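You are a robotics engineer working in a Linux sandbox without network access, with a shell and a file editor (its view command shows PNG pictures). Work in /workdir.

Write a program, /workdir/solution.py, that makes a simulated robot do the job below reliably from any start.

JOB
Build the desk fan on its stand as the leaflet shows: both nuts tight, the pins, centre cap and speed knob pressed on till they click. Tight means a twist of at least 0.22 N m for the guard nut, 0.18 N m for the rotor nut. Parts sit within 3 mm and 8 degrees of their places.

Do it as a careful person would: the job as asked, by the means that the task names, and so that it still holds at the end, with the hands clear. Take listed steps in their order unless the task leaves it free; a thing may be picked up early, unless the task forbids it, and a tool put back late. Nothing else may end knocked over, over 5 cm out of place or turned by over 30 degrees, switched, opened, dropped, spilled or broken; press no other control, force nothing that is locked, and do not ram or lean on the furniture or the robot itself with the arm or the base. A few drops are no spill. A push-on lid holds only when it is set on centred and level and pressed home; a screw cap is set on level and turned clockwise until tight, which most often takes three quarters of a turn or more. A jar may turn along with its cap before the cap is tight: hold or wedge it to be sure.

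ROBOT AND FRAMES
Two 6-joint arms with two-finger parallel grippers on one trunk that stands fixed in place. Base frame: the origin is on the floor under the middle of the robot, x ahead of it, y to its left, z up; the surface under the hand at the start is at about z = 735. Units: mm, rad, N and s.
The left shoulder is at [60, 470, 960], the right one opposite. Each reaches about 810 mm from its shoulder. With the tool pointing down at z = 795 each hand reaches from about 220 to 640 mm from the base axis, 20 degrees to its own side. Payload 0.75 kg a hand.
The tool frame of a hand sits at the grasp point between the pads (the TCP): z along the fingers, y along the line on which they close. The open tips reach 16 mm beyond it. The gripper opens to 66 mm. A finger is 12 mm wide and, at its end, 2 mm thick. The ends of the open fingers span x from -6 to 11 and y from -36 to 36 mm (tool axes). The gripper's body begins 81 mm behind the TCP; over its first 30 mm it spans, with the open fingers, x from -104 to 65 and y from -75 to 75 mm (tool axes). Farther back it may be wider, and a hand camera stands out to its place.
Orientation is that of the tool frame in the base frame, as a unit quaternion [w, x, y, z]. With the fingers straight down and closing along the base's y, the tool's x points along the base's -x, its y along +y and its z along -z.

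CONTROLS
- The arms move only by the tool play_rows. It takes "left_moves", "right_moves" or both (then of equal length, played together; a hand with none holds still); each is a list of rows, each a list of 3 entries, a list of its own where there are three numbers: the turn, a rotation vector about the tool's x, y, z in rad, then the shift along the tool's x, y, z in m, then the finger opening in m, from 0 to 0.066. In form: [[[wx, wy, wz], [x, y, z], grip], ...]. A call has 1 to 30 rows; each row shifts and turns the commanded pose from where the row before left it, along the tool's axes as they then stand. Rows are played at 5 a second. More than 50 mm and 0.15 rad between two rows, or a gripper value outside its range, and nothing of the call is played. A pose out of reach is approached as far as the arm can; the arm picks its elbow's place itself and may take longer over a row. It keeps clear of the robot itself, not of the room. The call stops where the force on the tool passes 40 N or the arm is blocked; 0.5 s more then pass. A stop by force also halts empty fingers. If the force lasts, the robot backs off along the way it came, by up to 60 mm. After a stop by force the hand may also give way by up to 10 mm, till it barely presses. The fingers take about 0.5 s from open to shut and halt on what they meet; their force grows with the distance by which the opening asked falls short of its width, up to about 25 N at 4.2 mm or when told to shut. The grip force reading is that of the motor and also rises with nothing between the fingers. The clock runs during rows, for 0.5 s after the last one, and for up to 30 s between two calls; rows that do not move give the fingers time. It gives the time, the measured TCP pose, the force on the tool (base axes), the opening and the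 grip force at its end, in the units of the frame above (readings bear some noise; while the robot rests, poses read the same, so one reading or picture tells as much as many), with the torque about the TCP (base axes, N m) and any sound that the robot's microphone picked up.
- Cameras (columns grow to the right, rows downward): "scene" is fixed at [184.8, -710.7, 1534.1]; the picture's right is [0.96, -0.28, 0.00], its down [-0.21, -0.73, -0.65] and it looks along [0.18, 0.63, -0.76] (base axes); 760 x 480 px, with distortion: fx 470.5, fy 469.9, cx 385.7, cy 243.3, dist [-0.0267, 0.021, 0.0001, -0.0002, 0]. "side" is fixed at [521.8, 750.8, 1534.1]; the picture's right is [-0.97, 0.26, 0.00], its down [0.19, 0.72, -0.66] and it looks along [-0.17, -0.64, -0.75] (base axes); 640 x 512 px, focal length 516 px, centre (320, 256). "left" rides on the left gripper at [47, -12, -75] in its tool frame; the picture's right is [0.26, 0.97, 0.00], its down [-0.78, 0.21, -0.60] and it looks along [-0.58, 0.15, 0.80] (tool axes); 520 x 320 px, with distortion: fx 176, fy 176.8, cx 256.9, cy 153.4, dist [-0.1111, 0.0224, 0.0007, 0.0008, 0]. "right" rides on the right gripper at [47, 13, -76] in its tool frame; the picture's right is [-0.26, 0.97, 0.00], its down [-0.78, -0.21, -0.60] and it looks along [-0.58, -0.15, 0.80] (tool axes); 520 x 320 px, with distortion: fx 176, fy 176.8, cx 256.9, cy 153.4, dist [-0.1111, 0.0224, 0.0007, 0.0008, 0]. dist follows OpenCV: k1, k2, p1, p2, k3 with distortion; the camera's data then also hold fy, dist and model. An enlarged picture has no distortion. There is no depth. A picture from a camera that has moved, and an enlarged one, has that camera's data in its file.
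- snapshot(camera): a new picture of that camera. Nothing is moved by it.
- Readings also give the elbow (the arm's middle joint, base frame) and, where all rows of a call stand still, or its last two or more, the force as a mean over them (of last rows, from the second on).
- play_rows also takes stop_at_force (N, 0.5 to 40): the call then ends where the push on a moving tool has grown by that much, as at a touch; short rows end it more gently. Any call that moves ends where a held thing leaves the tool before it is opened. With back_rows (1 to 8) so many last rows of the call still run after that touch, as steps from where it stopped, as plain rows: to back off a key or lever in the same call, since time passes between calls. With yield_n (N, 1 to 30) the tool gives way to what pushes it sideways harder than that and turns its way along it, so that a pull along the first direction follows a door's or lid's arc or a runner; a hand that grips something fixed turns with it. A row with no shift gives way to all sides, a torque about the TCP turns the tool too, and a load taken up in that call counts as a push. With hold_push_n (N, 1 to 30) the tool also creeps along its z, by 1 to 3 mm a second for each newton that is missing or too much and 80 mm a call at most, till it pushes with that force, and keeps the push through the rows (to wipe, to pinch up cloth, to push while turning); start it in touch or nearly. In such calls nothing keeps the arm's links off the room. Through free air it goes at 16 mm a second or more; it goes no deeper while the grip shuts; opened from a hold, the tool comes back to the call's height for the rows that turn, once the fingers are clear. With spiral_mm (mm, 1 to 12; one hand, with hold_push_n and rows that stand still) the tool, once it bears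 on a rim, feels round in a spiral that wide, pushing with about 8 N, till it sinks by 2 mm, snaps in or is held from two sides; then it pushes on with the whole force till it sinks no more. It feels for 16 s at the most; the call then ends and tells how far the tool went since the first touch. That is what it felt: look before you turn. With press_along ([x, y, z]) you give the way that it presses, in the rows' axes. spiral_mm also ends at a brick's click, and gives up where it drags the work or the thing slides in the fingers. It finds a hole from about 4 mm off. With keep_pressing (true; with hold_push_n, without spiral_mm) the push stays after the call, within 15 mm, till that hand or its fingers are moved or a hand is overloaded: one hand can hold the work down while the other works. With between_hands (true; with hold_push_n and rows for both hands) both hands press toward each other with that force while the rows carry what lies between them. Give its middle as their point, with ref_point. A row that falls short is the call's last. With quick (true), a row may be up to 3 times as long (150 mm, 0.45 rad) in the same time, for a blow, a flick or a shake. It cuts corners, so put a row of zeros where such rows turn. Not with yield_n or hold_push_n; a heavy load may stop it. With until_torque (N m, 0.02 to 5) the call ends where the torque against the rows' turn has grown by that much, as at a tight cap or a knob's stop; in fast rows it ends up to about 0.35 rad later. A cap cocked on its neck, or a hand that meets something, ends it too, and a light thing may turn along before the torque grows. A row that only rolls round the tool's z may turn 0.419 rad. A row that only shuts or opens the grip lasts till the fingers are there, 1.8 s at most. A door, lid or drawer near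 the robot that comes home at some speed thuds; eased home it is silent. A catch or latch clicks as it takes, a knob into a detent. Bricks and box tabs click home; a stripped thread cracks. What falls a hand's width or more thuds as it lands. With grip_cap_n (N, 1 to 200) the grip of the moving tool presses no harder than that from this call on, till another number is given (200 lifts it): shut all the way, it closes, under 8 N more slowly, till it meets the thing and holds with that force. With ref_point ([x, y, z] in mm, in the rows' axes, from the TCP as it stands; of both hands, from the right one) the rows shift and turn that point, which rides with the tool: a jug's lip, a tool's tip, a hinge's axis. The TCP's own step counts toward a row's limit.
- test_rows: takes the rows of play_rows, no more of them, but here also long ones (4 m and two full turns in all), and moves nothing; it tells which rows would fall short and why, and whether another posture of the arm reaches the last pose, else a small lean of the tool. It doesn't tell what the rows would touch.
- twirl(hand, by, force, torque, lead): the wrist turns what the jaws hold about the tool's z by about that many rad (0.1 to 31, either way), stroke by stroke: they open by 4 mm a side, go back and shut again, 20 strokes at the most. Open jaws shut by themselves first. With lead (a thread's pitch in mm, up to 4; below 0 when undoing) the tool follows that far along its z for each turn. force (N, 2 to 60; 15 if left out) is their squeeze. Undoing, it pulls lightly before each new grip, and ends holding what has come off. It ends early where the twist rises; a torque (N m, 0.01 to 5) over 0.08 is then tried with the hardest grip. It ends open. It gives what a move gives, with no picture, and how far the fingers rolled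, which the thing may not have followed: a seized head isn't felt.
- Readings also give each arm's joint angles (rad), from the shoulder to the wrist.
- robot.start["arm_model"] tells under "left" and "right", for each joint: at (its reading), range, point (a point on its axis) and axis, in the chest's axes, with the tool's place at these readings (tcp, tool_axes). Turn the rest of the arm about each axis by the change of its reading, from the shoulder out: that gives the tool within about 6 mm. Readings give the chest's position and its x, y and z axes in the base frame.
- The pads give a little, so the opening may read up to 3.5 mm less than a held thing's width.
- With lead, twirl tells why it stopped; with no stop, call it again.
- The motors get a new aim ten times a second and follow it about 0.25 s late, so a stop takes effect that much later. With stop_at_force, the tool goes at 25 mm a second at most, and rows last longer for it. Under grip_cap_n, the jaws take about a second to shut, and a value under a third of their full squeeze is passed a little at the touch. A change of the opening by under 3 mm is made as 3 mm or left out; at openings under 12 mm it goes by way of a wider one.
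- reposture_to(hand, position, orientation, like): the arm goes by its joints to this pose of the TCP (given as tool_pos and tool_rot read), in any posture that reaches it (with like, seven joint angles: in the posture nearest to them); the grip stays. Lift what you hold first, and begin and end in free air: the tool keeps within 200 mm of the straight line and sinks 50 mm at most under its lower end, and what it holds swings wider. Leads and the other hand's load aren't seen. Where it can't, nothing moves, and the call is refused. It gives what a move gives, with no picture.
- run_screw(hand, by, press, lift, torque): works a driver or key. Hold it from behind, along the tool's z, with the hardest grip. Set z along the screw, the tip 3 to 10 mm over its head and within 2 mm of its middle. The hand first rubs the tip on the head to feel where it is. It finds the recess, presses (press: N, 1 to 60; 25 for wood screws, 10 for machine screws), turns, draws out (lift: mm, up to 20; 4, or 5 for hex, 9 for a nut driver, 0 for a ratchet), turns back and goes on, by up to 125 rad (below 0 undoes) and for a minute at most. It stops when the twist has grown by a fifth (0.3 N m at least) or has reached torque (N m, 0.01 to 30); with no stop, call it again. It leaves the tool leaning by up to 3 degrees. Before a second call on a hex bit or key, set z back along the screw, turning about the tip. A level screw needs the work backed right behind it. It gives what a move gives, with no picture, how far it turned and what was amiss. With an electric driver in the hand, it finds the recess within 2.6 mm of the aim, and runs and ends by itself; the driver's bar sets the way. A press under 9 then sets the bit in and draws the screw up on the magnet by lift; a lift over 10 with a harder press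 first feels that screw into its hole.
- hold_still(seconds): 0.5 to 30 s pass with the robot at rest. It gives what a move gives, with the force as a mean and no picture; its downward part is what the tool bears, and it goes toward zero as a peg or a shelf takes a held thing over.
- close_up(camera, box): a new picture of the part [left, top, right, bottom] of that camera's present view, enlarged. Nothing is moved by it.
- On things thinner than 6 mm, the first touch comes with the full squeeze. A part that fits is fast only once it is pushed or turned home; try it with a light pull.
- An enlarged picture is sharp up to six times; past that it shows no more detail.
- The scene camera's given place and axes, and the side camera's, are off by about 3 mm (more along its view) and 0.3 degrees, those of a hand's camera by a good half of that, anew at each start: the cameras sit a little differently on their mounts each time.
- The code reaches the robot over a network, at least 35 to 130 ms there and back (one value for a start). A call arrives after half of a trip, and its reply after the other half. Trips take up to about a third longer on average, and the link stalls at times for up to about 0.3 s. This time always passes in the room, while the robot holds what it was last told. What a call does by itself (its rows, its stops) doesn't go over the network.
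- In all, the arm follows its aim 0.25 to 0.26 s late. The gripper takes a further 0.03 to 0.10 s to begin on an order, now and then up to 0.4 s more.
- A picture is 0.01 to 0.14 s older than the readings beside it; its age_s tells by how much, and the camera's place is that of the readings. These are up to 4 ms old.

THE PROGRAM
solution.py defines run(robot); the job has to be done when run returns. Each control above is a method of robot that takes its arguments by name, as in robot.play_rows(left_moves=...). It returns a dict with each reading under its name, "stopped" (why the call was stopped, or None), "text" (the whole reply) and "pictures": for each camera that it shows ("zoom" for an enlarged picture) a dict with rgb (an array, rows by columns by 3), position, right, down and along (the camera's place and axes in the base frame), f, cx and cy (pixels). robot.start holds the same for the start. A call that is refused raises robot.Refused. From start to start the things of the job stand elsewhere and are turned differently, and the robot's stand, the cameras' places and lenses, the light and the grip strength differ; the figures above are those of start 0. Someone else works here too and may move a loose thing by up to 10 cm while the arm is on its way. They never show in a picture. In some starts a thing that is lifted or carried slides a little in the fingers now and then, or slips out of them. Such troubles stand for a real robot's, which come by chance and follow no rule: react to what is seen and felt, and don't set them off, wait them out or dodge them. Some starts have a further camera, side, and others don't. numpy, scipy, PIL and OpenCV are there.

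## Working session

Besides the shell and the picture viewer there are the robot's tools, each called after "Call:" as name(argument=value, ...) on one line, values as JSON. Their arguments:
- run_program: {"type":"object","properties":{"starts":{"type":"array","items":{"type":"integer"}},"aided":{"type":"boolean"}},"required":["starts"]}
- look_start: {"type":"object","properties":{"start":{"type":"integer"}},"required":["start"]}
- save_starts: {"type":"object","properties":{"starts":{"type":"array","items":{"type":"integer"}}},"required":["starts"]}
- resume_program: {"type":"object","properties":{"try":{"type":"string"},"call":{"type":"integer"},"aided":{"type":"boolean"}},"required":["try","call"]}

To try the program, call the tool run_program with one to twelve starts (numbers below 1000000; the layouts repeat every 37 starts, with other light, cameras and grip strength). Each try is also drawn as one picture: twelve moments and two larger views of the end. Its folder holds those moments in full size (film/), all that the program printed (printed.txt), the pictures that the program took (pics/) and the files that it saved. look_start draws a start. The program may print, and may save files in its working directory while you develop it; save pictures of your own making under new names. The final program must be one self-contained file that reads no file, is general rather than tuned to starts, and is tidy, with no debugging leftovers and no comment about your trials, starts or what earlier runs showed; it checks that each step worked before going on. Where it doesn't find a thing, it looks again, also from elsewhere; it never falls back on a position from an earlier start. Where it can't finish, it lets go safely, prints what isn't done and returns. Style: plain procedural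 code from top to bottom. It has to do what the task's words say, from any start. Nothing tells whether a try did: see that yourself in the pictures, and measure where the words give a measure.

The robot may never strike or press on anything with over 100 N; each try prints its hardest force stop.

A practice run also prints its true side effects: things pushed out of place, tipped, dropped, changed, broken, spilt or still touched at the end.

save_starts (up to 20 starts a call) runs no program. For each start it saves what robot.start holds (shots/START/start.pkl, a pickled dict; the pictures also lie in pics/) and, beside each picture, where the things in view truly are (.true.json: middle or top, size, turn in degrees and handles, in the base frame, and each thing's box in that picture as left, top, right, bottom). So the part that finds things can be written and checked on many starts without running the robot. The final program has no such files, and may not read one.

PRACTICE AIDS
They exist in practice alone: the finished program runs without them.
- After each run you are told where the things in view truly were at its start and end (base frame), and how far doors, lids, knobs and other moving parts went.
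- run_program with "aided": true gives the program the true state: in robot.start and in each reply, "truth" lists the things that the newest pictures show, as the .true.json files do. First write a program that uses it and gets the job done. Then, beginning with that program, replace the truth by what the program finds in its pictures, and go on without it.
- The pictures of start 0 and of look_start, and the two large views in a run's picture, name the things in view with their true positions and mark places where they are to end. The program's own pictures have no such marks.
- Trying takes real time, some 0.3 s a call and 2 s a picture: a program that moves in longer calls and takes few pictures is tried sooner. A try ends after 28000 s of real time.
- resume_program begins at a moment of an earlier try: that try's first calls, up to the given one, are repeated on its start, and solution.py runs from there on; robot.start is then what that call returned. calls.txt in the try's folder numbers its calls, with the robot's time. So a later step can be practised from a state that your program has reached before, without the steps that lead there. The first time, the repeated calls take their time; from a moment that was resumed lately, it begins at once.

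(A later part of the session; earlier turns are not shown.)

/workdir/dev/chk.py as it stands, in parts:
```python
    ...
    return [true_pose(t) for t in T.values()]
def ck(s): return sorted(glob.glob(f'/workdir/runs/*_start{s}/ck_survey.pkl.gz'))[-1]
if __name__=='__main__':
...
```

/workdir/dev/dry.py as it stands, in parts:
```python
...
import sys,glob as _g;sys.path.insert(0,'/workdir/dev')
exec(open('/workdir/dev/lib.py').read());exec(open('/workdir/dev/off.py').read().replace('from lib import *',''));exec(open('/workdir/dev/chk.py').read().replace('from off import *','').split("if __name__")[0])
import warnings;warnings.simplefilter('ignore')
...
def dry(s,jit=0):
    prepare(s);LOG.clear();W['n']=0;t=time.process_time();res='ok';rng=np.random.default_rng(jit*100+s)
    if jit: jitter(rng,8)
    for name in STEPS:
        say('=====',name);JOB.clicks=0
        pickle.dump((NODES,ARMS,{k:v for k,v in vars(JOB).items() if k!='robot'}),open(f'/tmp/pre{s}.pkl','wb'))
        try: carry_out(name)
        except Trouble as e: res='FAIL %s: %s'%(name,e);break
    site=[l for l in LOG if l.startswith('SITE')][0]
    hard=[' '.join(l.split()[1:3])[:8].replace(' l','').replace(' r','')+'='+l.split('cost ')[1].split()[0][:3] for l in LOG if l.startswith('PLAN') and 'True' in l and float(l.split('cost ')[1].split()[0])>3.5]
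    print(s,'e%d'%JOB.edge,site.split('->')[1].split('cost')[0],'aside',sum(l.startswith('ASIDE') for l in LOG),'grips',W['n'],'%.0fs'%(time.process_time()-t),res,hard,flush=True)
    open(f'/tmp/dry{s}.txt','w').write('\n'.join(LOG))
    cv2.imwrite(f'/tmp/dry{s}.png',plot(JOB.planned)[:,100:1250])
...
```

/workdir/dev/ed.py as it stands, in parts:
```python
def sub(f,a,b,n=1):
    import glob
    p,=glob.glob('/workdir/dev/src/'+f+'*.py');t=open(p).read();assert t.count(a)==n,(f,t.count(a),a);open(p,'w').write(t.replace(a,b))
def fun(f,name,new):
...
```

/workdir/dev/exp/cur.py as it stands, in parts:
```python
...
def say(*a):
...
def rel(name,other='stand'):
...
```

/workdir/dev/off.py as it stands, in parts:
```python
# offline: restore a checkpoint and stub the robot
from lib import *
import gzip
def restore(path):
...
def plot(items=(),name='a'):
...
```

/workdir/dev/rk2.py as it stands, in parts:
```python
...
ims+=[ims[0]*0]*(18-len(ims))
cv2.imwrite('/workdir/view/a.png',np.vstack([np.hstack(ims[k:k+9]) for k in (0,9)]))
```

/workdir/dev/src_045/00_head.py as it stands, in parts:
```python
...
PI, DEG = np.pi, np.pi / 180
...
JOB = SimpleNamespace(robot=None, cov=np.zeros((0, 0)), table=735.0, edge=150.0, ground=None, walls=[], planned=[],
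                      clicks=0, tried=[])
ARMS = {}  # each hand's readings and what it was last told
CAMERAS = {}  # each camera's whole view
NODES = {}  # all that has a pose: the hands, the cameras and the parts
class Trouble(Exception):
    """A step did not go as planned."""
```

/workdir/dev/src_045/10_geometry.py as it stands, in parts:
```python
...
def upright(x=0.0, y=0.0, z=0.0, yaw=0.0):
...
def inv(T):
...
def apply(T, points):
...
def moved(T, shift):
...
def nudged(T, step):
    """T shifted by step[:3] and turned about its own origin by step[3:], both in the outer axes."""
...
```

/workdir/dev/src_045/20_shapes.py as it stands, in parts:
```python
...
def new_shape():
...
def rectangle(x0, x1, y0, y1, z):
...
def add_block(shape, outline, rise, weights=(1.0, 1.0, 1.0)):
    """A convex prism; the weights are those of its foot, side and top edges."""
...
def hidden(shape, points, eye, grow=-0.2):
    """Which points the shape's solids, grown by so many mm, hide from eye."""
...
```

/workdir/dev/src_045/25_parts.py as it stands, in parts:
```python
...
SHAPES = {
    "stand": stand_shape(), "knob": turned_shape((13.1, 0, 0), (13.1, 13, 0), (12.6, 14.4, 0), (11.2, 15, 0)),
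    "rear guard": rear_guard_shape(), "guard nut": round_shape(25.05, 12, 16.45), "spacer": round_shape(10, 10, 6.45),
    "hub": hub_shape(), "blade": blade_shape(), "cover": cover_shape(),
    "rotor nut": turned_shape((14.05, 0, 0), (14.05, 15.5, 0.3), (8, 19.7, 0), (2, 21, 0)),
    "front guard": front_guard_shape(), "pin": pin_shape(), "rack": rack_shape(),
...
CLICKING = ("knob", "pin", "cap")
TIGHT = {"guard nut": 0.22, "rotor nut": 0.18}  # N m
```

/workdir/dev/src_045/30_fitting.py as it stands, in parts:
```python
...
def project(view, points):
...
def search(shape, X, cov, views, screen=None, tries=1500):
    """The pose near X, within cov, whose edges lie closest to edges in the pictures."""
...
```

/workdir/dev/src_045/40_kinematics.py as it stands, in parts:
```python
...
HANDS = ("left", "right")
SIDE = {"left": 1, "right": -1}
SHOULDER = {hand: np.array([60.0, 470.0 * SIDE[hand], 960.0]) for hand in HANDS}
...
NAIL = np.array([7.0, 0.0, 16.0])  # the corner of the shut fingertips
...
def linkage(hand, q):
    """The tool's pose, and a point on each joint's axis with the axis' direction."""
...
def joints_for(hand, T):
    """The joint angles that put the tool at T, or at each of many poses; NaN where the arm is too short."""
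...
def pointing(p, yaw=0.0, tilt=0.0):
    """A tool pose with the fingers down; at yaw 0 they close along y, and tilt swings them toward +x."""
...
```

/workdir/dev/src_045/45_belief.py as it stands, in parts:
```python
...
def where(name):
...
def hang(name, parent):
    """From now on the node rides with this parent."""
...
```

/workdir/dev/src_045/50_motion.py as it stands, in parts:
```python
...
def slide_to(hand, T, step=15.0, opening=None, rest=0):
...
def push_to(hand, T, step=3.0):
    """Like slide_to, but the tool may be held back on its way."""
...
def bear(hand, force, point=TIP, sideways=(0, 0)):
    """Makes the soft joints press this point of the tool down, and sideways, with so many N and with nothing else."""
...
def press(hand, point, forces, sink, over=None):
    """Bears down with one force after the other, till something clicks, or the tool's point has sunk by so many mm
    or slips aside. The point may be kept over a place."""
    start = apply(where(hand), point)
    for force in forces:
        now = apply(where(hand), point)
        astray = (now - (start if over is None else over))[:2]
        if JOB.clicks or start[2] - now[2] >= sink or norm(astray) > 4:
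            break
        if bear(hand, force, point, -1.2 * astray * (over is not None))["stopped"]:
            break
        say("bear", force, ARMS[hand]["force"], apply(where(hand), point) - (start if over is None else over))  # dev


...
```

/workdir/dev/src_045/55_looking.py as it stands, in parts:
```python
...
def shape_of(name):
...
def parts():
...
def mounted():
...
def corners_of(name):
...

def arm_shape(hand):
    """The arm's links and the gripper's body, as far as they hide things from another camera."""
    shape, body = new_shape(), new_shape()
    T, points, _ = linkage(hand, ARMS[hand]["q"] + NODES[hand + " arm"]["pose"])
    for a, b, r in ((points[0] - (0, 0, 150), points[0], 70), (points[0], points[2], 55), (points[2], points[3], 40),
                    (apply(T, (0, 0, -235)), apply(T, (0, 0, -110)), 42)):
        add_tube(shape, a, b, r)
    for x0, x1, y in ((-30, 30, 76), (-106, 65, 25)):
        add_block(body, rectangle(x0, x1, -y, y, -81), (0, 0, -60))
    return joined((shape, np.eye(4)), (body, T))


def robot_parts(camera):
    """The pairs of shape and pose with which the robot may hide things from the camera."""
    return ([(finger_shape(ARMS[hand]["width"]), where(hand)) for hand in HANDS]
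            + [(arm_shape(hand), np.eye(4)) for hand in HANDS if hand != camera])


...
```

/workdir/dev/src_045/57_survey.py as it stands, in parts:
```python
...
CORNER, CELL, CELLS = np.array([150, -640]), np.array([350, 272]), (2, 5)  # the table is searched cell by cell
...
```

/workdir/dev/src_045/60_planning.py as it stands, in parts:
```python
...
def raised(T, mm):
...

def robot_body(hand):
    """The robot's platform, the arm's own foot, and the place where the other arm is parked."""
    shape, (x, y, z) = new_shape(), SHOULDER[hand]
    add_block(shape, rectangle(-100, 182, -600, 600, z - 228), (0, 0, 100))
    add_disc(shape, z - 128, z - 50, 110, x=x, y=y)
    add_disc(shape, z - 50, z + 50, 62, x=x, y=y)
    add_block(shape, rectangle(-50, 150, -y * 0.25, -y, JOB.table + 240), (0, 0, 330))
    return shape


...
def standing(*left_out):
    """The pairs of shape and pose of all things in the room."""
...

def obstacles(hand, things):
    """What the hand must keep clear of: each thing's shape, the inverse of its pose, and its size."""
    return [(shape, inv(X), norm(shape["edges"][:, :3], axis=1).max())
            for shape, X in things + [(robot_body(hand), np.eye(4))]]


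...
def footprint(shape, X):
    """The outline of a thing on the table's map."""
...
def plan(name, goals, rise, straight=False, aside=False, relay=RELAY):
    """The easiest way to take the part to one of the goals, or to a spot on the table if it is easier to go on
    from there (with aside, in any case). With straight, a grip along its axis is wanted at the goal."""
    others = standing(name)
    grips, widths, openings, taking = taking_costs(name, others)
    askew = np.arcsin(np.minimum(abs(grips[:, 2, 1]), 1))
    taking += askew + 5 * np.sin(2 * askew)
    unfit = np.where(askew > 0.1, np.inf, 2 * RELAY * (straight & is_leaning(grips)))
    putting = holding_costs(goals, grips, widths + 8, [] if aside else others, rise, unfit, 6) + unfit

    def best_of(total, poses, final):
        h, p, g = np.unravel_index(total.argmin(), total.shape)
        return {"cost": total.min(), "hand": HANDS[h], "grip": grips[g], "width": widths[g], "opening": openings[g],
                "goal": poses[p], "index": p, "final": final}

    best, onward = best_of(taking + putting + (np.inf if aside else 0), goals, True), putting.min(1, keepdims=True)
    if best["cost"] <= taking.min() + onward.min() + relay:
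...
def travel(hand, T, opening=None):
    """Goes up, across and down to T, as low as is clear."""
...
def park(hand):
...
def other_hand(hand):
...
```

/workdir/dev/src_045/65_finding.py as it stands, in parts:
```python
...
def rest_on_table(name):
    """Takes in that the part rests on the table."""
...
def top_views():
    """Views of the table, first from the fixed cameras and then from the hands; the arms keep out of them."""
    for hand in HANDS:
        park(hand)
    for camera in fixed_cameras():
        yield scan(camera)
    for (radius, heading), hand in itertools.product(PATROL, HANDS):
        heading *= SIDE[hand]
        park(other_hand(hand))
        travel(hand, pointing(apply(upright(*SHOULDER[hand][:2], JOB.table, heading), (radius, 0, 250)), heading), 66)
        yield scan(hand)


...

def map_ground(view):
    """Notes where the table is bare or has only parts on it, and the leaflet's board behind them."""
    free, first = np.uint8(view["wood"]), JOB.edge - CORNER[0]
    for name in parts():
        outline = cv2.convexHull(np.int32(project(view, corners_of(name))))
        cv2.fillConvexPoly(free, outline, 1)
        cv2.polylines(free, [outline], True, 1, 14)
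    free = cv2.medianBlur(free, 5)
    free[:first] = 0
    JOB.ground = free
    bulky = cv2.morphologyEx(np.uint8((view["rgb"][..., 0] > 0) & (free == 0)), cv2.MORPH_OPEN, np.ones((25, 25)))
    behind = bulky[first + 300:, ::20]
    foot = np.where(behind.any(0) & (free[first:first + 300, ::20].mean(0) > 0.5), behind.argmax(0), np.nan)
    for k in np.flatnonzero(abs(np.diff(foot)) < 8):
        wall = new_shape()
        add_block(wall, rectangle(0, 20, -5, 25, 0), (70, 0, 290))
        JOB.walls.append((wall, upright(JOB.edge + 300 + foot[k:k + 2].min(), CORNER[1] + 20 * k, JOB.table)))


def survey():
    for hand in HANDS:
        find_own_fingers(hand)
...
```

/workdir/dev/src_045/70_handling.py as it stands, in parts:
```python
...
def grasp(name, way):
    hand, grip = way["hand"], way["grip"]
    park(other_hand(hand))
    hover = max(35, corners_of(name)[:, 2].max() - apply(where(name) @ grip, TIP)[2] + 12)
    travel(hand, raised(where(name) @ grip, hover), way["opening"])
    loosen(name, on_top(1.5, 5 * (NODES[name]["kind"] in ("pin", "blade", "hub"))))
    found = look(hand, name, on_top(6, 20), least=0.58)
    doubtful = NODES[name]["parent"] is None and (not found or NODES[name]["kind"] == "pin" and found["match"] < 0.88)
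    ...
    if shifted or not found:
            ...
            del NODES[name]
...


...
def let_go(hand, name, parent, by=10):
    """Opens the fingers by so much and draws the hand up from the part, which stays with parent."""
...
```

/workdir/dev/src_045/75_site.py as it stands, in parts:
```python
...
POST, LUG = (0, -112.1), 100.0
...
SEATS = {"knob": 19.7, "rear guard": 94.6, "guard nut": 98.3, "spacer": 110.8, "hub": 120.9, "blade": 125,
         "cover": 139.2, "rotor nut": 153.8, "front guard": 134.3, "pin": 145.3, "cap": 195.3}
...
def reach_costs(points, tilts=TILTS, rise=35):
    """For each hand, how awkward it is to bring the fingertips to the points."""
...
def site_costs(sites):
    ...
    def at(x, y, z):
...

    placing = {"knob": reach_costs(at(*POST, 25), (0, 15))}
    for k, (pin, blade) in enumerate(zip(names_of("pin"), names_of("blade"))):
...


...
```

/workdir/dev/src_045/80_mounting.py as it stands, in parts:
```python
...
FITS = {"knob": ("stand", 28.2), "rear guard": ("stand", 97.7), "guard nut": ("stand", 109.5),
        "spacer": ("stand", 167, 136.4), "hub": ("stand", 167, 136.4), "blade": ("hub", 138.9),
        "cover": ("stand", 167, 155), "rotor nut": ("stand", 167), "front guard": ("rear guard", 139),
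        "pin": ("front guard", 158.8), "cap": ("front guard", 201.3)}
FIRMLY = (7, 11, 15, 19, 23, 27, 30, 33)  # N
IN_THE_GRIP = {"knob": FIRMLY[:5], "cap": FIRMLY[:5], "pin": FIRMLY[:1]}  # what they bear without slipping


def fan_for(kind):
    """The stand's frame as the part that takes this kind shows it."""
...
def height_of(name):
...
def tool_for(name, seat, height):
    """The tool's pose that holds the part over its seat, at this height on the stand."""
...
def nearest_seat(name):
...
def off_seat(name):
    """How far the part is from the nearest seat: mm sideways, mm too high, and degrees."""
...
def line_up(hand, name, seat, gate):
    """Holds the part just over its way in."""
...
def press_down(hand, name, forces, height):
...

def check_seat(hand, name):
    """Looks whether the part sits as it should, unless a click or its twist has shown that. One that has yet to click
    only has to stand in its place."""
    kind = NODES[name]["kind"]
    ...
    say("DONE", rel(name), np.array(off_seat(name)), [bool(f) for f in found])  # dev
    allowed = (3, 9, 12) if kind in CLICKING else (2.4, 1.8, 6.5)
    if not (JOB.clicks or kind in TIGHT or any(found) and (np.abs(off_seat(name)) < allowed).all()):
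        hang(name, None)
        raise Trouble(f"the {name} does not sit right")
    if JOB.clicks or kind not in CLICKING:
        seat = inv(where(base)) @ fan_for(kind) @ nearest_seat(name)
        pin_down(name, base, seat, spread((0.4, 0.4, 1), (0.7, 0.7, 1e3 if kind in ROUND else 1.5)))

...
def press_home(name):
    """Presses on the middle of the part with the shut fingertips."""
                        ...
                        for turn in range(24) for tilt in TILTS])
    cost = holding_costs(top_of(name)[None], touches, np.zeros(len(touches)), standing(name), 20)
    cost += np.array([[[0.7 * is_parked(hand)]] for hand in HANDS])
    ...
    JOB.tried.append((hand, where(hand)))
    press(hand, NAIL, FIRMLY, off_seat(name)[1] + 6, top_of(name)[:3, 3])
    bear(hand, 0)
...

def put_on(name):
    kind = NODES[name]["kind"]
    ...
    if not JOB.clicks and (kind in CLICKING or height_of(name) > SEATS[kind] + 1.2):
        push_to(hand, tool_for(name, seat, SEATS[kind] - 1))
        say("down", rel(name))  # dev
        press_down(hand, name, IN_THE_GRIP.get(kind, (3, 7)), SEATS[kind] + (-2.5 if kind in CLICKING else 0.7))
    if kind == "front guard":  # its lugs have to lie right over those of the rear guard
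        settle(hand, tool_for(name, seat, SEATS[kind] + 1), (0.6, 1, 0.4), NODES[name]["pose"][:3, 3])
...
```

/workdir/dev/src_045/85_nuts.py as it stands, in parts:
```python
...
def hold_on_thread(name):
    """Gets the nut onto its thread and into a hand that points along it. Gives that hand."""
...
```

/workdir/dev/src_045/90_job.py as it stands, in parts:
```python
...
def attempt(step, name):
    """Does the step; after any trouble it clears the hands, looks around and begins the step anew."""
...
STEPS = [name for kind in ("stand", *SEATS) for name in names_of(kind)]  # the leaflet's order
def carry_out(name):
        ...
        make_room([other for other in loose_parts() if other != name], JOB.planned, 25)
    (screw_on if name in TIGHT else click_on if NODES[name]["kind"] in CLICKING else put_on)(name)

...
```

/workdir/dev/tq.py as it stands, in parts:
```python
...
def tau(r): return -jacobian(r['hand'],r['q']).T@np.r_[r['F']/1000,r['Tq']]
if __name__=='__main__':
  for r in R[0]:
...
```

```bash
cd /workdir; cat dev/ed.py; cat > /tmp/e1.py <<'E'
import sys;sys.path.insert(0,'/workdir/dev')
from ed import *
# A: parking
sub('55','''def arm_shape(hand):
    """The arm's links and the gripper's body, as far as they hide things from another camera."""
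    shape, body = new_shape(), new_shape()
    T, points, _ = linkage(hand, ARMS[hand]["q"] + NODES[hand + " arm"]["pose"])''','''def arm_shape(hand, q):
    """The arm's links and the gripper's body, as far as they hide things from another camera."""
    shape, body = new_shape(), new_shape()
    T, points, _ = linkage(hand, q)''')
sub('55','''            + [(arm_shape(hand), np.eye(4)) for hand in HANDS if hand != camera])''','''            + [(arm_shape(hand, ARMS[hand]["q"] + NODES[hand + " arm"]["pose"]), np.eye(4))
               for hand in HANDS if hand != camera])''')
fun('60','parking','''def swung(hand, radius, heading):
    """A tool pose high over the table, so far from the shoulder and turned so far outward."""
    shoulder = upright(*SHOULDER[hand][:2], JOB.table, heading * SIDE[hand])
    return shoulder @ pointing((radius, 0, 260))


def parking(hand):
    """The arm is folded over the robot's own stand, or turned outward if it hides less of the table from there."""
    poses, eye = [swung(hand, 230, heading) for heading in (-PI / 2, PI / 4)], CAMERAS["scene"]["pose"][:3, 3]
    table = np.mgrid[230:620:30, -450:451:30, JOB.table:JOB.table + 1].reshape(3, -1).T
    inward, outward = (hidden(arm_shape(hand, joints_for(hand, T)), table, eye).mean() for T in poses)
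    return poses[int(inward > outward + 0.1)]
''')
sub('65','''        heading *= SIDE[hand]
        park(other_hand(hand))
        travel(hand, pointing(apply(upright(*SHOULDER[hand][:2], JOB.table, heading), (radius, 0, 250)), heading), 66)
''','''        park(other_hand(hand))
        travel(hand, swung(hand, radius, heading), 66)
''')
fun('65','map_ground','''def map_ground(view):
    """Notes where the table is bare or has only parts on it, and the leaflet's board behind them."""
    free, first = np.uint8(view["wood"]), JOB.edge - CORNER[0]
    sure = free.copy()
    for name in parts():
        outline = cv2.convexHull(np.int32(project(view, corners_of(name))))
        cv2.fillConvexPoly(free, outline, 1)
        cv2.polylines(free, [outline], True, 1, 14)
        cv2.fillConvexPoly(sure, footprint(shape_of(name), where(name)), 1)
    free = cv2.medianBlur(free, 5)
    free[:first] = 0
    bulky = cv2.morphologyEx(np.uint8((view["rgb"][..., 0] > 0) & (free == 0)), cv2.MORPH_OPEN, np.ones((25, 25)))
    bulky |= cv2.morphologyEx(bulky, cv2.MORPH_CLOSE, np.ones((1, 220))) & (1 - sure)  # where a part hides the board
    free[first + 300:] &= 1 - bulky[first + 300:]
    JOB.ground, behind = free, bulky[first + 300:, ::20]
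    foot = np.where(behind.any(0) & (free[first:first + 300, ::20].mean(0) > 0.5), behind.argmax(0), np.nan)
    for k in np.flatnonzero(abs(np.diff(foot)) < 8):
        wall = new_shape()
        add_block(wall, rectangle(0, 20, -5, 25, 0), (70, 0, 290))
        JOB.walls.append((wall, upright(JOB.edge + 300 + foot[k:k + 2].min(), CORNER[1] + 20 * k, JOB.table)))
''')
# B: platform
sub('60','''def robot_body(hand):
    """The robot's platform, the arm's own foot, and the place where the other arm is parked."""
    shape, (x, y, z) = new_shape(), SHOULDER[hand]
    add_block(shape, rectangle(-100, 182, -600, 600, z - 228), (0, 0, 100))
''','''def platform():
    shape = new_shape()
    add_block(shape, rectangle(-100, 182, -600, 600, SHOULDER["left"][2] - 228), (0, 0, 100))
    return shape


def robot_body(hand):
    """The robot's platform, the arm's own foot, and the place where the other arm is parked."""
    shape, (x, y, z) = platform(), SHOULDER[hand]
''')
sub('60','''def obstacles(hand, things):''','''def when_pressing(things):
    """The aim of a hand that presses lies well below the hand, and it too has to keep clear of the platform."""
    return things + [(platform(), upright(z=30))]


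def obstacles(hand, things):''')
sub('60','''widths + 8, [] if aside else others, rise, unfit, 6) + unfit''','''widths + 8, [] if aside else when_pressing(others), rise, unfit, 6) + unfit''')
sub('80','''np.zeros(len(touches)), standing(name), 20)''','''np.zeros(len(touches)), when_pressing(standing(name)), 20)''')
sub('50','''        if bear(hand, force, point, -1.2 * astray * (over is not None))["stopped"]:
            break
''','''        reply = bear(hand, force, point, -1.2 * astray * (over is not None))
        if reply["stopped"] or "out of reach" in reply["text"]:
            break
''')
sub('75','''    placing = {"knob": reach_costs(at(*POST, 25), (0, 15))}''','''    placing = {"knob": reach_costs(at(*POST, 25), (0, 15)) + 0.1 * np.maximum(280 - at(*POST, 0)[:, 0], 0)}''')
# D: binding blades
sub('80','''def check_seat(hand, name):
    """Looks whether the part sits as it should, unless a click or its twist has shown that. One that has yet to click
    only has to stand in its place."""''','''def is_home(name):
    kind = NODES[name]["kind"]
    return JOB.clicks > 0 if kind in CLICKING else kind in TIGHT or (np.abs(off_seat(name)) < (2.4, 1.8, 6.5)).all()


def check_seat(hand, name):
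    """Looks whether the part sits as it should, unless a click or its twist has shown that. One that can be pressed
    home afterwards only has to stand in its place."""''')
sub('80','''    allowed = (3, 9, 12) if kind in CLICKING else (2.4, 1.8, 6.5)
    if not (JOB.clicks or kind in TIGHT or any(found) and (np.abs(off_seat(name)) < allowed).all()):
        hang(name, None)
        raise Trouble(f"the {name} does not sit right")
    if JOB.clicks or kind not in CLICKING:
''','''    in_place = is_home(name) or kind in WITH_THE_TIPS and (np.abs(off_seat(name)) < (3, 9, 12)).all()
    if not (JOB.clicks or kind in TIGHT or any(found) and in_place):
        hang(name, None)
        raise Trouble(f"the {name} does not sit right")
    if is_home(name):
''')
sub('80','''# what they bear without slipping
''','''# what they bear without slipping
WITH_THE_TIPS = {"knob": FIRMLY, "cap": FIRMLY, "pin": FIRMLY, "blade": FIRMLY[:2]}
''')
sub('80','''press(hand, NAIL, FIRMLY, off_seat''','''press(hand, NAIL, WITH_THE_TIPS[NODES[name]["kind"]], off_seat''')
sub('80','''def put_on(name):''','''def push_down(hand, name, seat):
    """Pushes the part to its seat. Where it binds, the hand eases off and centres it anew."""
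    kind = NODES[name]["kind"]
    for _ in range(3):
        push_to(hand, tool_for(name, seat, SEATS[kind] - 1))
        say("down", rel(name))  # dev
        if kind in CLICKING or height_of(name) < SEATS[kind] + 6:
            break
        push_to(hand, tool_for(name, seat, height_of(name) + 1))
        say("eased", rel(name))  # dev
    press_down(hand, name, IN_THE_GRIP.get(kind, (3, 7)), SEATS[kind] + (-2.5 if kind in CLICKING else 0.7))


def put_on(name):''')
sub('80','''        push_to(hand, tool_for(name, seat, SEATS[kind] - 1))
        say("down", rel(name))  # dev
        press_down(hand, name, IN_THE_GRIP.get(kind, (3, 7)), SEATS[kind] + (-2.5 if kind in CLICKING else 0.7))
    if kind == "front''','''        push_down(hand, name, seat)
    if kind == "front''')
fun('80','click_on','''def fit_on(name):
    clicking = NODES[name]["kind"] in CLICKING
    if not (clicking and name in mounted()):
        put_on(name)
    for _ in range(2):
        if not is_home(name):
            check_seat(press_home(name), name)
    if not is_home(name):
        if not clicking or off_seat(name)[1] > 4.5:  # it has not caught yet, so it can be taken off again
            hang(name, None)
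        raise Trouble(f"the {name} does not go home")
''')
sub('90','''(screw_on if name in TIGHT else click_on if NODES[name]["kind"] in CLICKING else put_on)(name)''','''(screw_on if name in TIGHT else fit_on)(name)''')
E
python /tmp/e1.py; python - <<'E'
import glob,re,numpy as np,collections
S={'knob':19.7,'rear guard':94.6,'spacer':110.8,'hub':120.9,'blade':125,'cover':139.2,'front guard':134.3,'pin':145.3,'cap':195.3}
H=collections.defaultdict(list)
for f in glob.glob('/workdir/runs/0[34][135]_start*/log.txt'):
    for l in open(f):
        m=re.search(r'down ([a-z ]+?)(?: \d)? rel \[([^\]]*)\]',l)
        if m: H[m[1]].append(float(m[2].split()[2])-S[m[1]])
for k,v in H.items(): print(k,len(v),np.percentile(v,[0,50,90,97,100]).round(1))
E
```

```text
def sub(f,a,b,n=1):
    import glob
    p,=glob.glob('/workdir/dev/src/'+f+'*.py');t=open(p).read();assert t.count(a)==n,(f,t.count(a),a);open(p,'w').write(t.replace(a,b))
def fun(f,name,new):
    import glob,re
    p,=glob.glob('/workdir/dev/src/'+f+'*.py');t=open(p).read()
    m=re.search(r'^def '+name+r'\(.*?(?=^\S|\Z)',t[t.index('def '+name+'('):][1:].join(['d','']),re.S|re.M)
    i=t.index('\ndef '+name+'(')+1;m=re.search(r'\n\n\n|\n*\Z',t[i:]);j=i+m.start()
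    open(p,'w').write(t[:i]+new.strip('\n')+t[j:] if new.strip() else t[:i]+t[j+3:])
knob 47 [-0.5  1.3  1.7  2.2  3. ]
spacer 41 [-0.6  0.2  4.4  9.2  9.5]
hub 39 [-0.9 -0.2  1.2  2.2  4.7]
blade 143 [-1.1  0.1  1.9  9.1 11.7]
cover 38 [-0.8  0.5  9.  10.4 10.5]
pin 168 [2.3 5.  6.7 7.9 9.4]
cap 38 [0.4 1.4 1.8 1.9 2.1]
rear guard 6 [-0.7  0.7  1.3  1.4  1.5]
front guard 5 [-0.2  0.4  1.7  2.3  2.5]
```

```bash
cd /workdir; for f in runs/0{31,33,43,45}_start*/log.txt; do grep -v "  see " $f | awk -v f=$f '/down (cover|spacer) rel/{x=$0; sub(/.*rel/,"",x); gsub(/[\[\]]/," ",x); split(x,a," "); if ((/cover/&&a[3]>144)||(/spacer/&&a[3]>115)) {n=4; print f; print p}} n>0{print; n--} {p=$0}' | cut -c1-130; done
```

```text
runs/031_start51/log.txt
 805.8 c926 load cover rel [  0.38   0.33 150.73] [  -0.     0.1 -164.7] [ 0.51 11.53  0.06]
 808.3 c927 down cover rel [ -1.18   1.74 147.46] [  -0.6    0.8 -164.8]
 809.3 c928 bear 3 [-3.6  7.   7.2] [-0.12  0.76  0.18]
 810.5 c929 bear 7 [ 3.1 -5.4  5.7] [-1.56  2.71 -8.51]
 814.9 c941 DONE cover rel [ -0.32   0.11 139.28] [   0.1   -0.2 -164.8] [0.34 0.08 0.12] [True, True, True]
runs/031_start54/log.txt
 516.9 c525 load spacer rel [ -0.7   -0.63 132.33] [-0.1  0.2 30. ] [ 0.94 21.53  0.18]
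 519.9 c526 down spacer rel [ -0.14  -1.94 120.33] [-0.6 -0.4 29.7]
 521.0 c527 bear 3 [-1.4  4.4  9.1] [-0.   0.1 -0. ]
 522.2 c528 bear 7 [-0.6  2.2 14.6] [0.04 0.16 0.06]
 526.5 c540 DONE spacer rel [ -0.1   -0.52 110.84] [ 0.2  0.  30.1] [0.53 0.04 0.19] [True, True, True]
runs/033_start117/log.txt
 498.5 c493 load spacer rel [ -0.43  -1.17 131.78] [-5.4 -0.5 14.6] [ 1.24 20.98  5.38]
 501.9 c494 down spacer rel [ -0.76   0.82 115.21] [ 0.5  0.6 14.7]
 503.3 c495 bear 3 [ 0.6 -2.1  4. ] [-0.35  0.81 -1.79]
 504.6 c496 bear 7 [ 1.6 -1.6  5.4] [-0.81  1.94 -4.67]
 508.9 c508 DONE spacer rel [  0.35  -0.75 110.66] [ 0.2  0.4 14.7] [ 0.83 -0.14  0.48] [True, False, False]
runs/033_start18/log.txt
 834.0 c1004 load cover rel [  0.17  -0.44 150.74] [ -0.1  -0.4 -15. ] [ 0.47 11.54  0.4 ]
 836.4 c1005 down cover rel [  1.65  -0.07 147.37] [ -0.2  -0.7 -15. ]
 837.5 c1006 bear 3 [-0.1  1.   7.5] [ 0.   0.3 -0.4]
 838.7 c1007 bear 7 [-1.7  2.1 10.3] [ 0.02  0.41 -0.7 ]
 842.8 c1019 DONE cover rel [ -0.1    0.1  139.17] [ -0.2   0.1 -14.3] [ 0.14 -0.03  0.23] [True, True, True]
runs/033_start2/log.txt
 745.8 c940 load cover rel [  0.4   -0.54 150.81] [  -0.3   -0.  -164.5] [ 0.67 11.61  0.21]
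 748.1 c941 down cover rel [ -0.9    0.99 149.33] [  -0.9    0.7 -164.8]
 749.3 c942 bear 3 [ 2.7 -2.8  5.4] [-0.96  0.32 -0.4 ]
 750.4 c943 bear 7 [ 2.4 -2.5 10.9] [-1.22  0.85 -0.89]
 754.7 c955 DONE cover rel [  0.13  -0.2  139.03] [   0.     0.1 -162.7] [ 0.24 -0.17  0.08] [True, True, True]
runs/033_start49/log.txt
 890.2 c937 load cover rel [  0.67  -0.35 150.99] [  0.    0.1 -75.1] [ 0.75 11.79  0.13]
 892.9 c938 down cover rel [ -1.42   1.96 149.29] [  0.1   0.9 -75.2]
 893.9 c939 bear 3 [ 1.9 -1.8 10.4] [-0.   0.1 -0.1]
 895.2 c940 bear 7 [-0.2  3.6  2.3] [ -2.11   2.79 -10.6 ]
 899.3 c952 DONE cover rel [  0.5    0.26 139.34] [ -0.   -0.1 -75.7] [0.57 0.14 0.06] [True, True, True]
runs/033_start9/log.txt
 867.0 c1005 load cover rel [  0.59  -0.32 149.39] [ 0.4  1.4 29.6] [ 0.67 10.19  1.49]
 869.2 c1006 down cover rel [  1.3   -0.72 149.68] [-0.7 -1.1 29.9]
 870.1 c1007 bear 3 [ 2.4 -3.   8. ] [ 0.23 -0.06 -0.  ]
 871.3 c1008 bear 7 [ 2.7 -4.1 12.4] [-0.93 -0.38 -0.8 ]
 876.0 c1020 DONE cover rel [  0.11   0.38 139.27] [-0.  -0.1 31.1] [0.4  0.07 0.14] [True, True, True]
runs/043_start10/log.txt
 922.2 c1002 load cover rel [  0.3    0.44 150.18] [ -0.5   0.4 -29.6] [ 0.53 10.98  0.63]
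 924.8 c1003 down cover rel [  2.57   1.08 146.63] [  0.8  -0.8 -29.2]
 925.8 c1004 bear 3 [ 3.9  4.7 10.6] [-0.13 -0.1  -0.07]
 927.0 c1005 bear 7 [ 4.2  5.  11.3] [-0.33 -0.18 -0.73]
 932.0 c1017 DONE cover rel [ -0.43  -0.07 139.31] [  0.1  -0.2 -27.4] [0.43 0.11 0.2 ] [True, True, True]
runs/043_start12/log.txt
 824.9 c971 load cover rel [  0.51   0.59 150.44] [ -0.1  -0.4 105. ] [ 0.79 11.24  0.33]
 827.3 c972 down cover rel [  1.33  -1.04 147.36] [ -0.8   0.1 105. ]
 828.2 c973 bear 3 [-0.4  0.3  8.5] [-0.95  0.2  -0.4 ]
 829.4 c974 bear 7 [-1.5  2.1  9.7] [-1.54  0.66 -0.59]
 833.5 c986 DONE cover rel [  0.1   -0.03 139.08] [  0.1  -0.4 105.2] [ 0.11 -0.12  0.36] [True, True, True]
runs/043_start14/log.txt
 621.8 c529 load spacer rel [ -1.35   0.41 132.19] [ 0.1  0.2 60.2] [ 1.42 21.39  0.2 ]
 624.9 c530 down spacer rel [ -0.77  -1.53 119.69] [-0.3  0.5 60.1]
 625.9 c531 bear 3 [-0.8  2.4  0.3] [-0.23  1.47 -3.12]
 627.1 c532 bear 7 [ 2.9 -4.9  3.8] [-0.97  3.33 -8.86]
 632.2 c544 DONE spacer rel [ -0.33  -0.34 110.72] [ 0.2 -0.  60.2] [ 0.47 -0.08  0.2 ] [True, True, True]
runs/043_start154/log.txt
 880.9 c986 load cover rel [ -0.69   0.58 150.35] [  0.3  -0.2 164.8] [ 0.9  11.15  0.26]
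 883.4 c987 down cover rel [ -1.48   1.41 147.76] [  0.8  -0.5 164.8]
 884.6 c988 bear 3 [-5.8  5.9  8.5] [-0.01  0.16  0.11]
 885.8 c989 bear 7 [-6.   8.1  9.9] [ 0.1   0.46 -0.17]
 889.9 c1001 DONE cover rel [  0.4   -0.04 139.2 ] [  0.    0.  164.8] [0.4  0.   0.01] [True, True, True]
runs/043_start6/log.txt
 754.5 c910 load cover rel [ -0.43  -0.81 151.41] [  0.8   0.  164.5] [ 0.91 12.21  0.55]
 756.8 c911 down cover rel [ -0.69   1.01 149.69] [  1.4  -1.1 164.6]
 758.0 c912 bear 3 [ 5.4 -7.2 10.5] [-0.71  0.07 -0.5 ]
 759.1 c913 bear 7 [ 4.2 -7.  15.1] [-0.78  0.02 -0.9 ]
 763.2 c925 DONE cover rel [ -0.56  -0.33 139.32] [ -0.2  -0.  162.2] [0.65 0.12 0.13] [True, True, True]
runs/045_start46/log.txt
 505.1 c504 load spacer rel [ -1.04   0.59 132.97] [-0.5  0.6 31.2] [ 1.2  22.17  0.75]
 508.0 c505 down spacer rel [  3.99  -0.43 120.07] [-0.3 -0.9 30.3]
 508.9 c506 bear 3 [ 1.8  0.2 -1.3] [-2.34  2.38 -7.16]
 510.3 c507 bear 7 [ 0.9 -0.2  4.4] [-3.66  3.31 -9.3 ]
 514.2 c519 DONE spacer rel [ -0.42   0.42 110.21] [-0.1  0.3 32.1] [ 0.59 -0.59  0.33] [True, False, False]
runs/045_start46/log.txt
 807.8 c931 load cover rel [  0.11   0.68 150.16] [   0.1    0.1 -135.2] [ 0.69 10.96  0.11]
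 809.9 c932 down cover rel [  1.47  -0.23 147.05] [   0.6   -0.5 -135.4]
 811.0 c933 bear 3 [ 2.6 -2.1  2.1] [-0.7   0.99 -6.18]
 812.4 c934 bear 7 [ 4.8 -5.4 11.5] [-0.47  1.33 -8.08]
 816.2 c946 DONE cover rel [  0.56  -0.13 139.13] [  -0.2    0.3 -134.8] [ 0.57 -0.07  0.27] [True, True, True]
runs/045_start91/log.txt
 473.9 c471 load spacer rel [ -0.81  -0.06 131.07] [-0.1  0.1 29.9] [ 0.81 20.27  0.16]
 477.1 c472 down spacer rel [ -0.23  -1.29 116.77] [-0.3 -0.4 29.4]
 478.0 c473 bear 3 [ 2.1  2.3 -1.4] [-1.37  0.1  -5.96]
 481.7 c485 DONE spacer rel [ -0.03   0.69 110.6 ] [ 0.1 -0.1 30. ] [ 0.69 -0.2   0.15] [True, False, True]
 481.7 c485 CHECKPOINT spacer real 849
```

```bash
cd /workdir; cat > /tmp/lay.py <<'E'
import sys,os;sys.path.insert(0,'/workdir/dev')
from off import *
CK={}
for d in sorted(glob.glob('/workdir/runs/03[13]_start*')+glob.glob('/workdir/runs/04[35]_start*')):
    s=int(d.split('start')[1])
    if os.path.exists(d+'/ck_survey.pkl.gz') and s!=44: CK[s%37]=d+'/ck_survey.pkl.gz'
if __name__=='__main__':
    ims=[]
    for s in sorted(CK):
        restore(CK[s]);im=plot()[:600]
        cv2.putText(im,str(s),(10,50),0,2,(0,255,0),3);ims.append(cv2.resize(im,None,fx=0.3,fy=0.3,interpolation=cv2.INTER_AREA))
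    while len(ims)%4: ims.append(ims[0]*0)
    cv2.imwrite('/workdir/view/a.png',np.vstack([np.hstack(ims[k:k+4]) for k in range(0,len(ims),4)]));print(sorted(CK))
E
OMP_NUM_THREADS=1 python /tmp/lay.py
```

```text
[0, 1, 2, 3, 4, 5, 6, 7, 8, 9, 10, 11, 12, 13, 14, 15, 16, 17, 18, 19]
```

View /workdir/view/a.png

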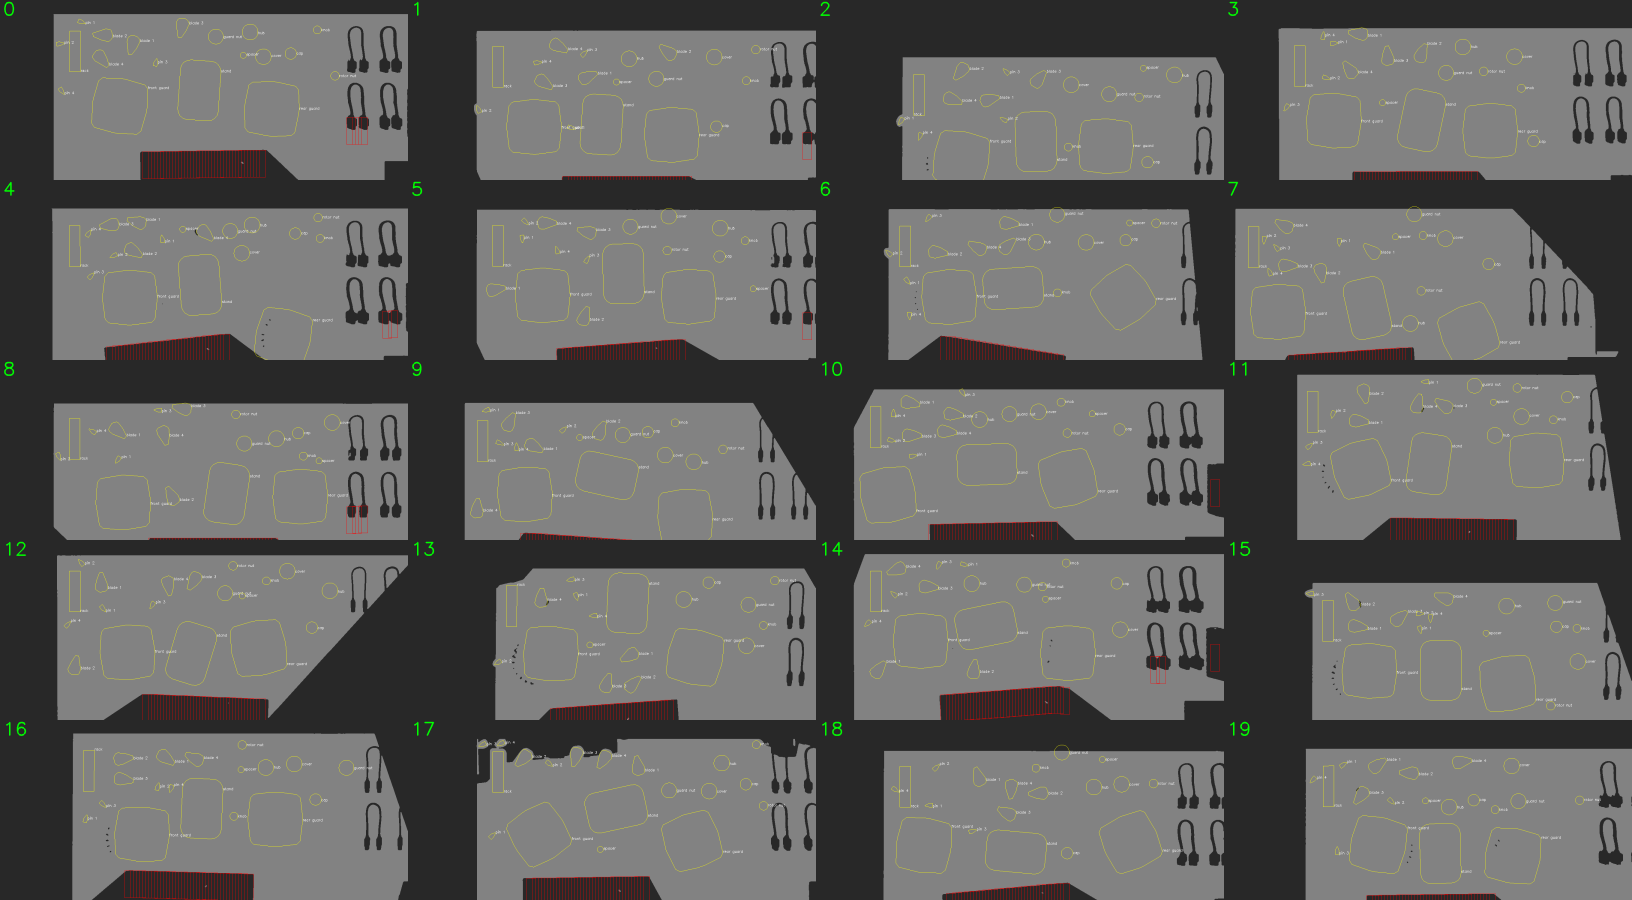

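```bash
cd /workdir; cat dev/lib.py | head -30; cat > dev/dry2.py <<'E'
# kinematic dry run on synthetic layouts: python dry2.py "range(0,40)"
import sys,os,glob as _g;sys.path.insert(0,'/workdir/dev')
exec(open('/workdir/dev/lib.py').read());exec(open('/workdir/dev/off.py').read().replace('from lib import *',''))
import warnings,time,traceback,copy;warnings.simplefilter('ignore')
LOG=[];W={}
def say(*a): LOG.append(' '.join(str(x) for x in a))
def checkpoint(*a): pass
def state(*a): pass
def rel(*a): return ''
def lead(hand,path,opening=None,rest=0):
    a=ARMS[hand];a['q']=path[-1];a['aim']=path[-1];a['opening']=a['opening'] if opening is None else opening
    if opening: a['width']=opening
    return {'stopped':None,'text':''}
follow=lead
def bear(*a,**k): pass
def set_fingers(hand,opening,wait=2,**o): ARMS[hand]['opening']=opening;ARMS[hand]['width']=opening or W['w']-1;return {'stopped':None}
_grasp=grasp
def grasp(name,way): W['w']=way['width'];W['n']+=1;_grasp(name,way)
def look(*a,**k): return {'match':1}
def look_at_fan(*a,**k): pass
def take_stock(): pass
def loosen(*a): pass
def pin_down(*a): pass
def enter(hand,name,seat,gate): line_up(hand,name,seat,gate);push_to(hand,tool_for(name,seat,max(gate-5.5,seat[2,3]-2)),2)
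def press(hand,point,forces,sink,over=None):
    if forces[-1]>20: JOB.clicks+=1
def feel_round(hand): pass
def check_seat(*a): pass
def screw_on(name):
    hand=hold_on_thread(name);T=where(hand);push_to(hand,raised(T,SEATS[name]-height_of(name)));release(hand,name)
def release(hand,name):
    kind=NODES[name]['kind'];base=FITS[kind][0];X=fan_for(kind)@nearest_seat(name)
    let_go(hand,name,base);NODES[name]['pose']=inv(where(base))@X
def put_down(hand,name,X):
    travel(hand, raised(X @ inv(NODES[name]["pose"]), 18));slide_to(hand,X @ inv(NODES[name]["pose"]));let_go(hand,name,None);NODES[name]['pose']=X;rest_on_table(name)
def layouts():
    if os.path.exists('/tmp/layouts.pkl'): return pickle.load(open('/tmp/layouts.pkl','rb'))
    out={}
    for d in sorted(_g.glob('/workdir/runs/03[13]_start*')+_g.glob('/workdir/runs/04[35]_start*')):
        s=int(d.split('start')[1]);p=d+'/ck_survey.pkl.gz'
        if os.path.exists(p) and s!=44:
            restore(p);y0=CORNER[1]+np.argmax(JOB.ground.mean(0)>0.15)
            if len(parts())==19: out[s]=(p,np.array([JOB.edge,y0,0]),{n:where(n) for n in parts()})
    pickle.dump(out,open('/tmp/layouts.pkl','wb'));return out
L=layouts()
def prepare(seed):
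    rng=np.random.default_rng(seed);keys=list(L);s=keys[seed%len(keys)];p,ref,P=L[s]
    restore(p);JOB.robot=SimpleNamespace(Refused=ZeroDivisionError);JOB.tried=[];JOB.cov*=1e-6;JOB.clicks=0;JOB.planned=[]
    if seed<len(keys): return s
    for _ in range(50):
        free=JOB.ground.copy();cv2.fillConvexPoly(free,footprint(SHAPES['rack'],P['rack']),0);ok=True
        for n in ['stand','rear guard','front guard']+[n for n in STEPS if n not in('stand','rear guard','front guard')]:
            for _ in range(300):
                _,r2,P2=L[keys[rng.integers(len(keys))]];X=moved(P2[n],ref-r2+np.r_[rng.normal(0,18,2),0])
                X=nudged(X,np.r_[0,0,0,0,0,rng.normal(0,0.25) if n=='stand' else rng.uniform(0,7)])
                m=np.zeros_like(free);fp=footprint(shape_of(n),X);cv2.fillConvexPoly(m,fp,1);cv2.polylines(m,[fp],True,1,12)
                reach=min(norm((X[:3,3]-SHOULDER[h])[:2]) for h in HANDS)
                if m.any() and not (m&(1-free)).any() and X[0,3]<690 and reach<(690 if n=='stand' else 650): break
            else: ok=False;break
            free&=1-m;NODES[n]['pose']=NODES[n]['rest']=X
        if ok: return s
    raise RuntimeError('no layout')
def load(s):
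    n,a,c,j=pickle.load(open(f'/tmp/dry/pre{s}.pkl','rb'));NODES.clear();NODES.update(n);ARMS.update(a);CAMERAS.update(c);vars(JOB).update(j);JOB.robot=SimpleNamespace(Refused=ZeroDivisionError);W['n']=0
def dry(seed):
    os.makedirs('/tmp/dry',exist_ok=True)
    s=prepare(seed);LOG.clear();W['n']=0;t=time.process_time();res='ok';first=plot();troubles=[]
    for name in STEPS:
        say('=====',name);JOB.clicks=0
        pickle.dump((NODES,ARMS,{k:dict(v,rgb=None) for k,v in CAMERAS.items()},{k:v for k,v in vars(JOB).items() if k!='robot'}),open(f'/tmp/dry/pre{seed}.pkl','wb'))
        n0=len(LOG)
        try: attempt(carry_out,name)
        except Trouble as e: res='FAIL %s: %s'%(name,e);break
        troubles+=[name+': '+l[8:70] for l in LOG[n0:] if l.startswith('TROUBLE')]
    site=[l for l in LOG if l.startswith('SITE')][0]
    hard=[' '.join(l.split()[1:3])[:8].replace(' l','').replace(' r','')+'='+l.split('cost ')[1].split()[0][:3] for l in LOG if l.startswith('PLAN') and 'False' not in l and float(l.split('cost ')[1].split()[0])>5]
    print(seed,'s%d e%d'%(s,JOB.edge),site.split('->')[1].split('cost')[0],'aside',sum(l.startswith('ASIDE') for l in LOG),'grips',W['n'],'%.0fs'%(time.process_time()-t),res,hard,troubles,flush=True)
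    open(f'/tmp/dry/{seed}.txt','w').write('\n'.join(LOG))
    cv2.imwrite(f'/tmp/dry/{seed}.png',np.vstack([first[:600],plot(JOB.planned)[:600]])[:,100:1250])
if __name__=='__main__':
    for s in eval(sys.argv[1]):
        try: dry(s)
        except Exception: print(s,traceback.format_exc()[-600:],flush=True)
E
export OMP_NUM_THREADS=1; cd dev; timeout 500 python dry2.py "[100]"
```

```text
import glob as _g, sys as _s
_s.path.insert(0,'/workdir/dev')
for _f in sorted(_g.glob('/workdir/dev/src/*.py')): exec(compile(open(_f).read(),_f,'exec'))
import pickle, json, time
from mont import mont
np.set_printoptions(precision=2,suppress=True,linewidth=200)
def draw(view, items, screen=None, scale=1, gain=1.2, text=None):
    im=np.clip(view['rgb'][:,:,::-1]*gain,0,255).astype(np.uint8)
    if scale!=1: im=cv2.resize(im,None,fx=scale,fy=scale,interpolation=cv2.INTER_CUBIC)
    im=np.ascontiguousarray(im)
    for k,(shape,X) in enumerate(items):
        m=sample(shape,X,view,screen,4.0,1500)
        if not len(m['w']): continue
        uv,n,J=imaged(m,X,view);off,cl=nearest_edges(view,uv,n,2.5)
        for p,ok in zip((uv+0.5)*scale-0.5,(cl>0.5)&(abs(off)<1.3)):
            cv2.circle(im,tuple(int(v) for v in np.round(p*16)),10,((0,255,0),(255,255,0),(0,255,255))[k%3] if ok else (0,0,255),-1,cv2.LINE_AA,4)
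    if text: cv2.putText(im,text,(3,14),0,0.45,(0,255,255),1)
    return im
def say(*a): print(*a)
def seen(*a): pass
100 s151 e244  [339. -40.] 105  aside 5 grips 26 93s ok ['pin 3=6.2'] []
```

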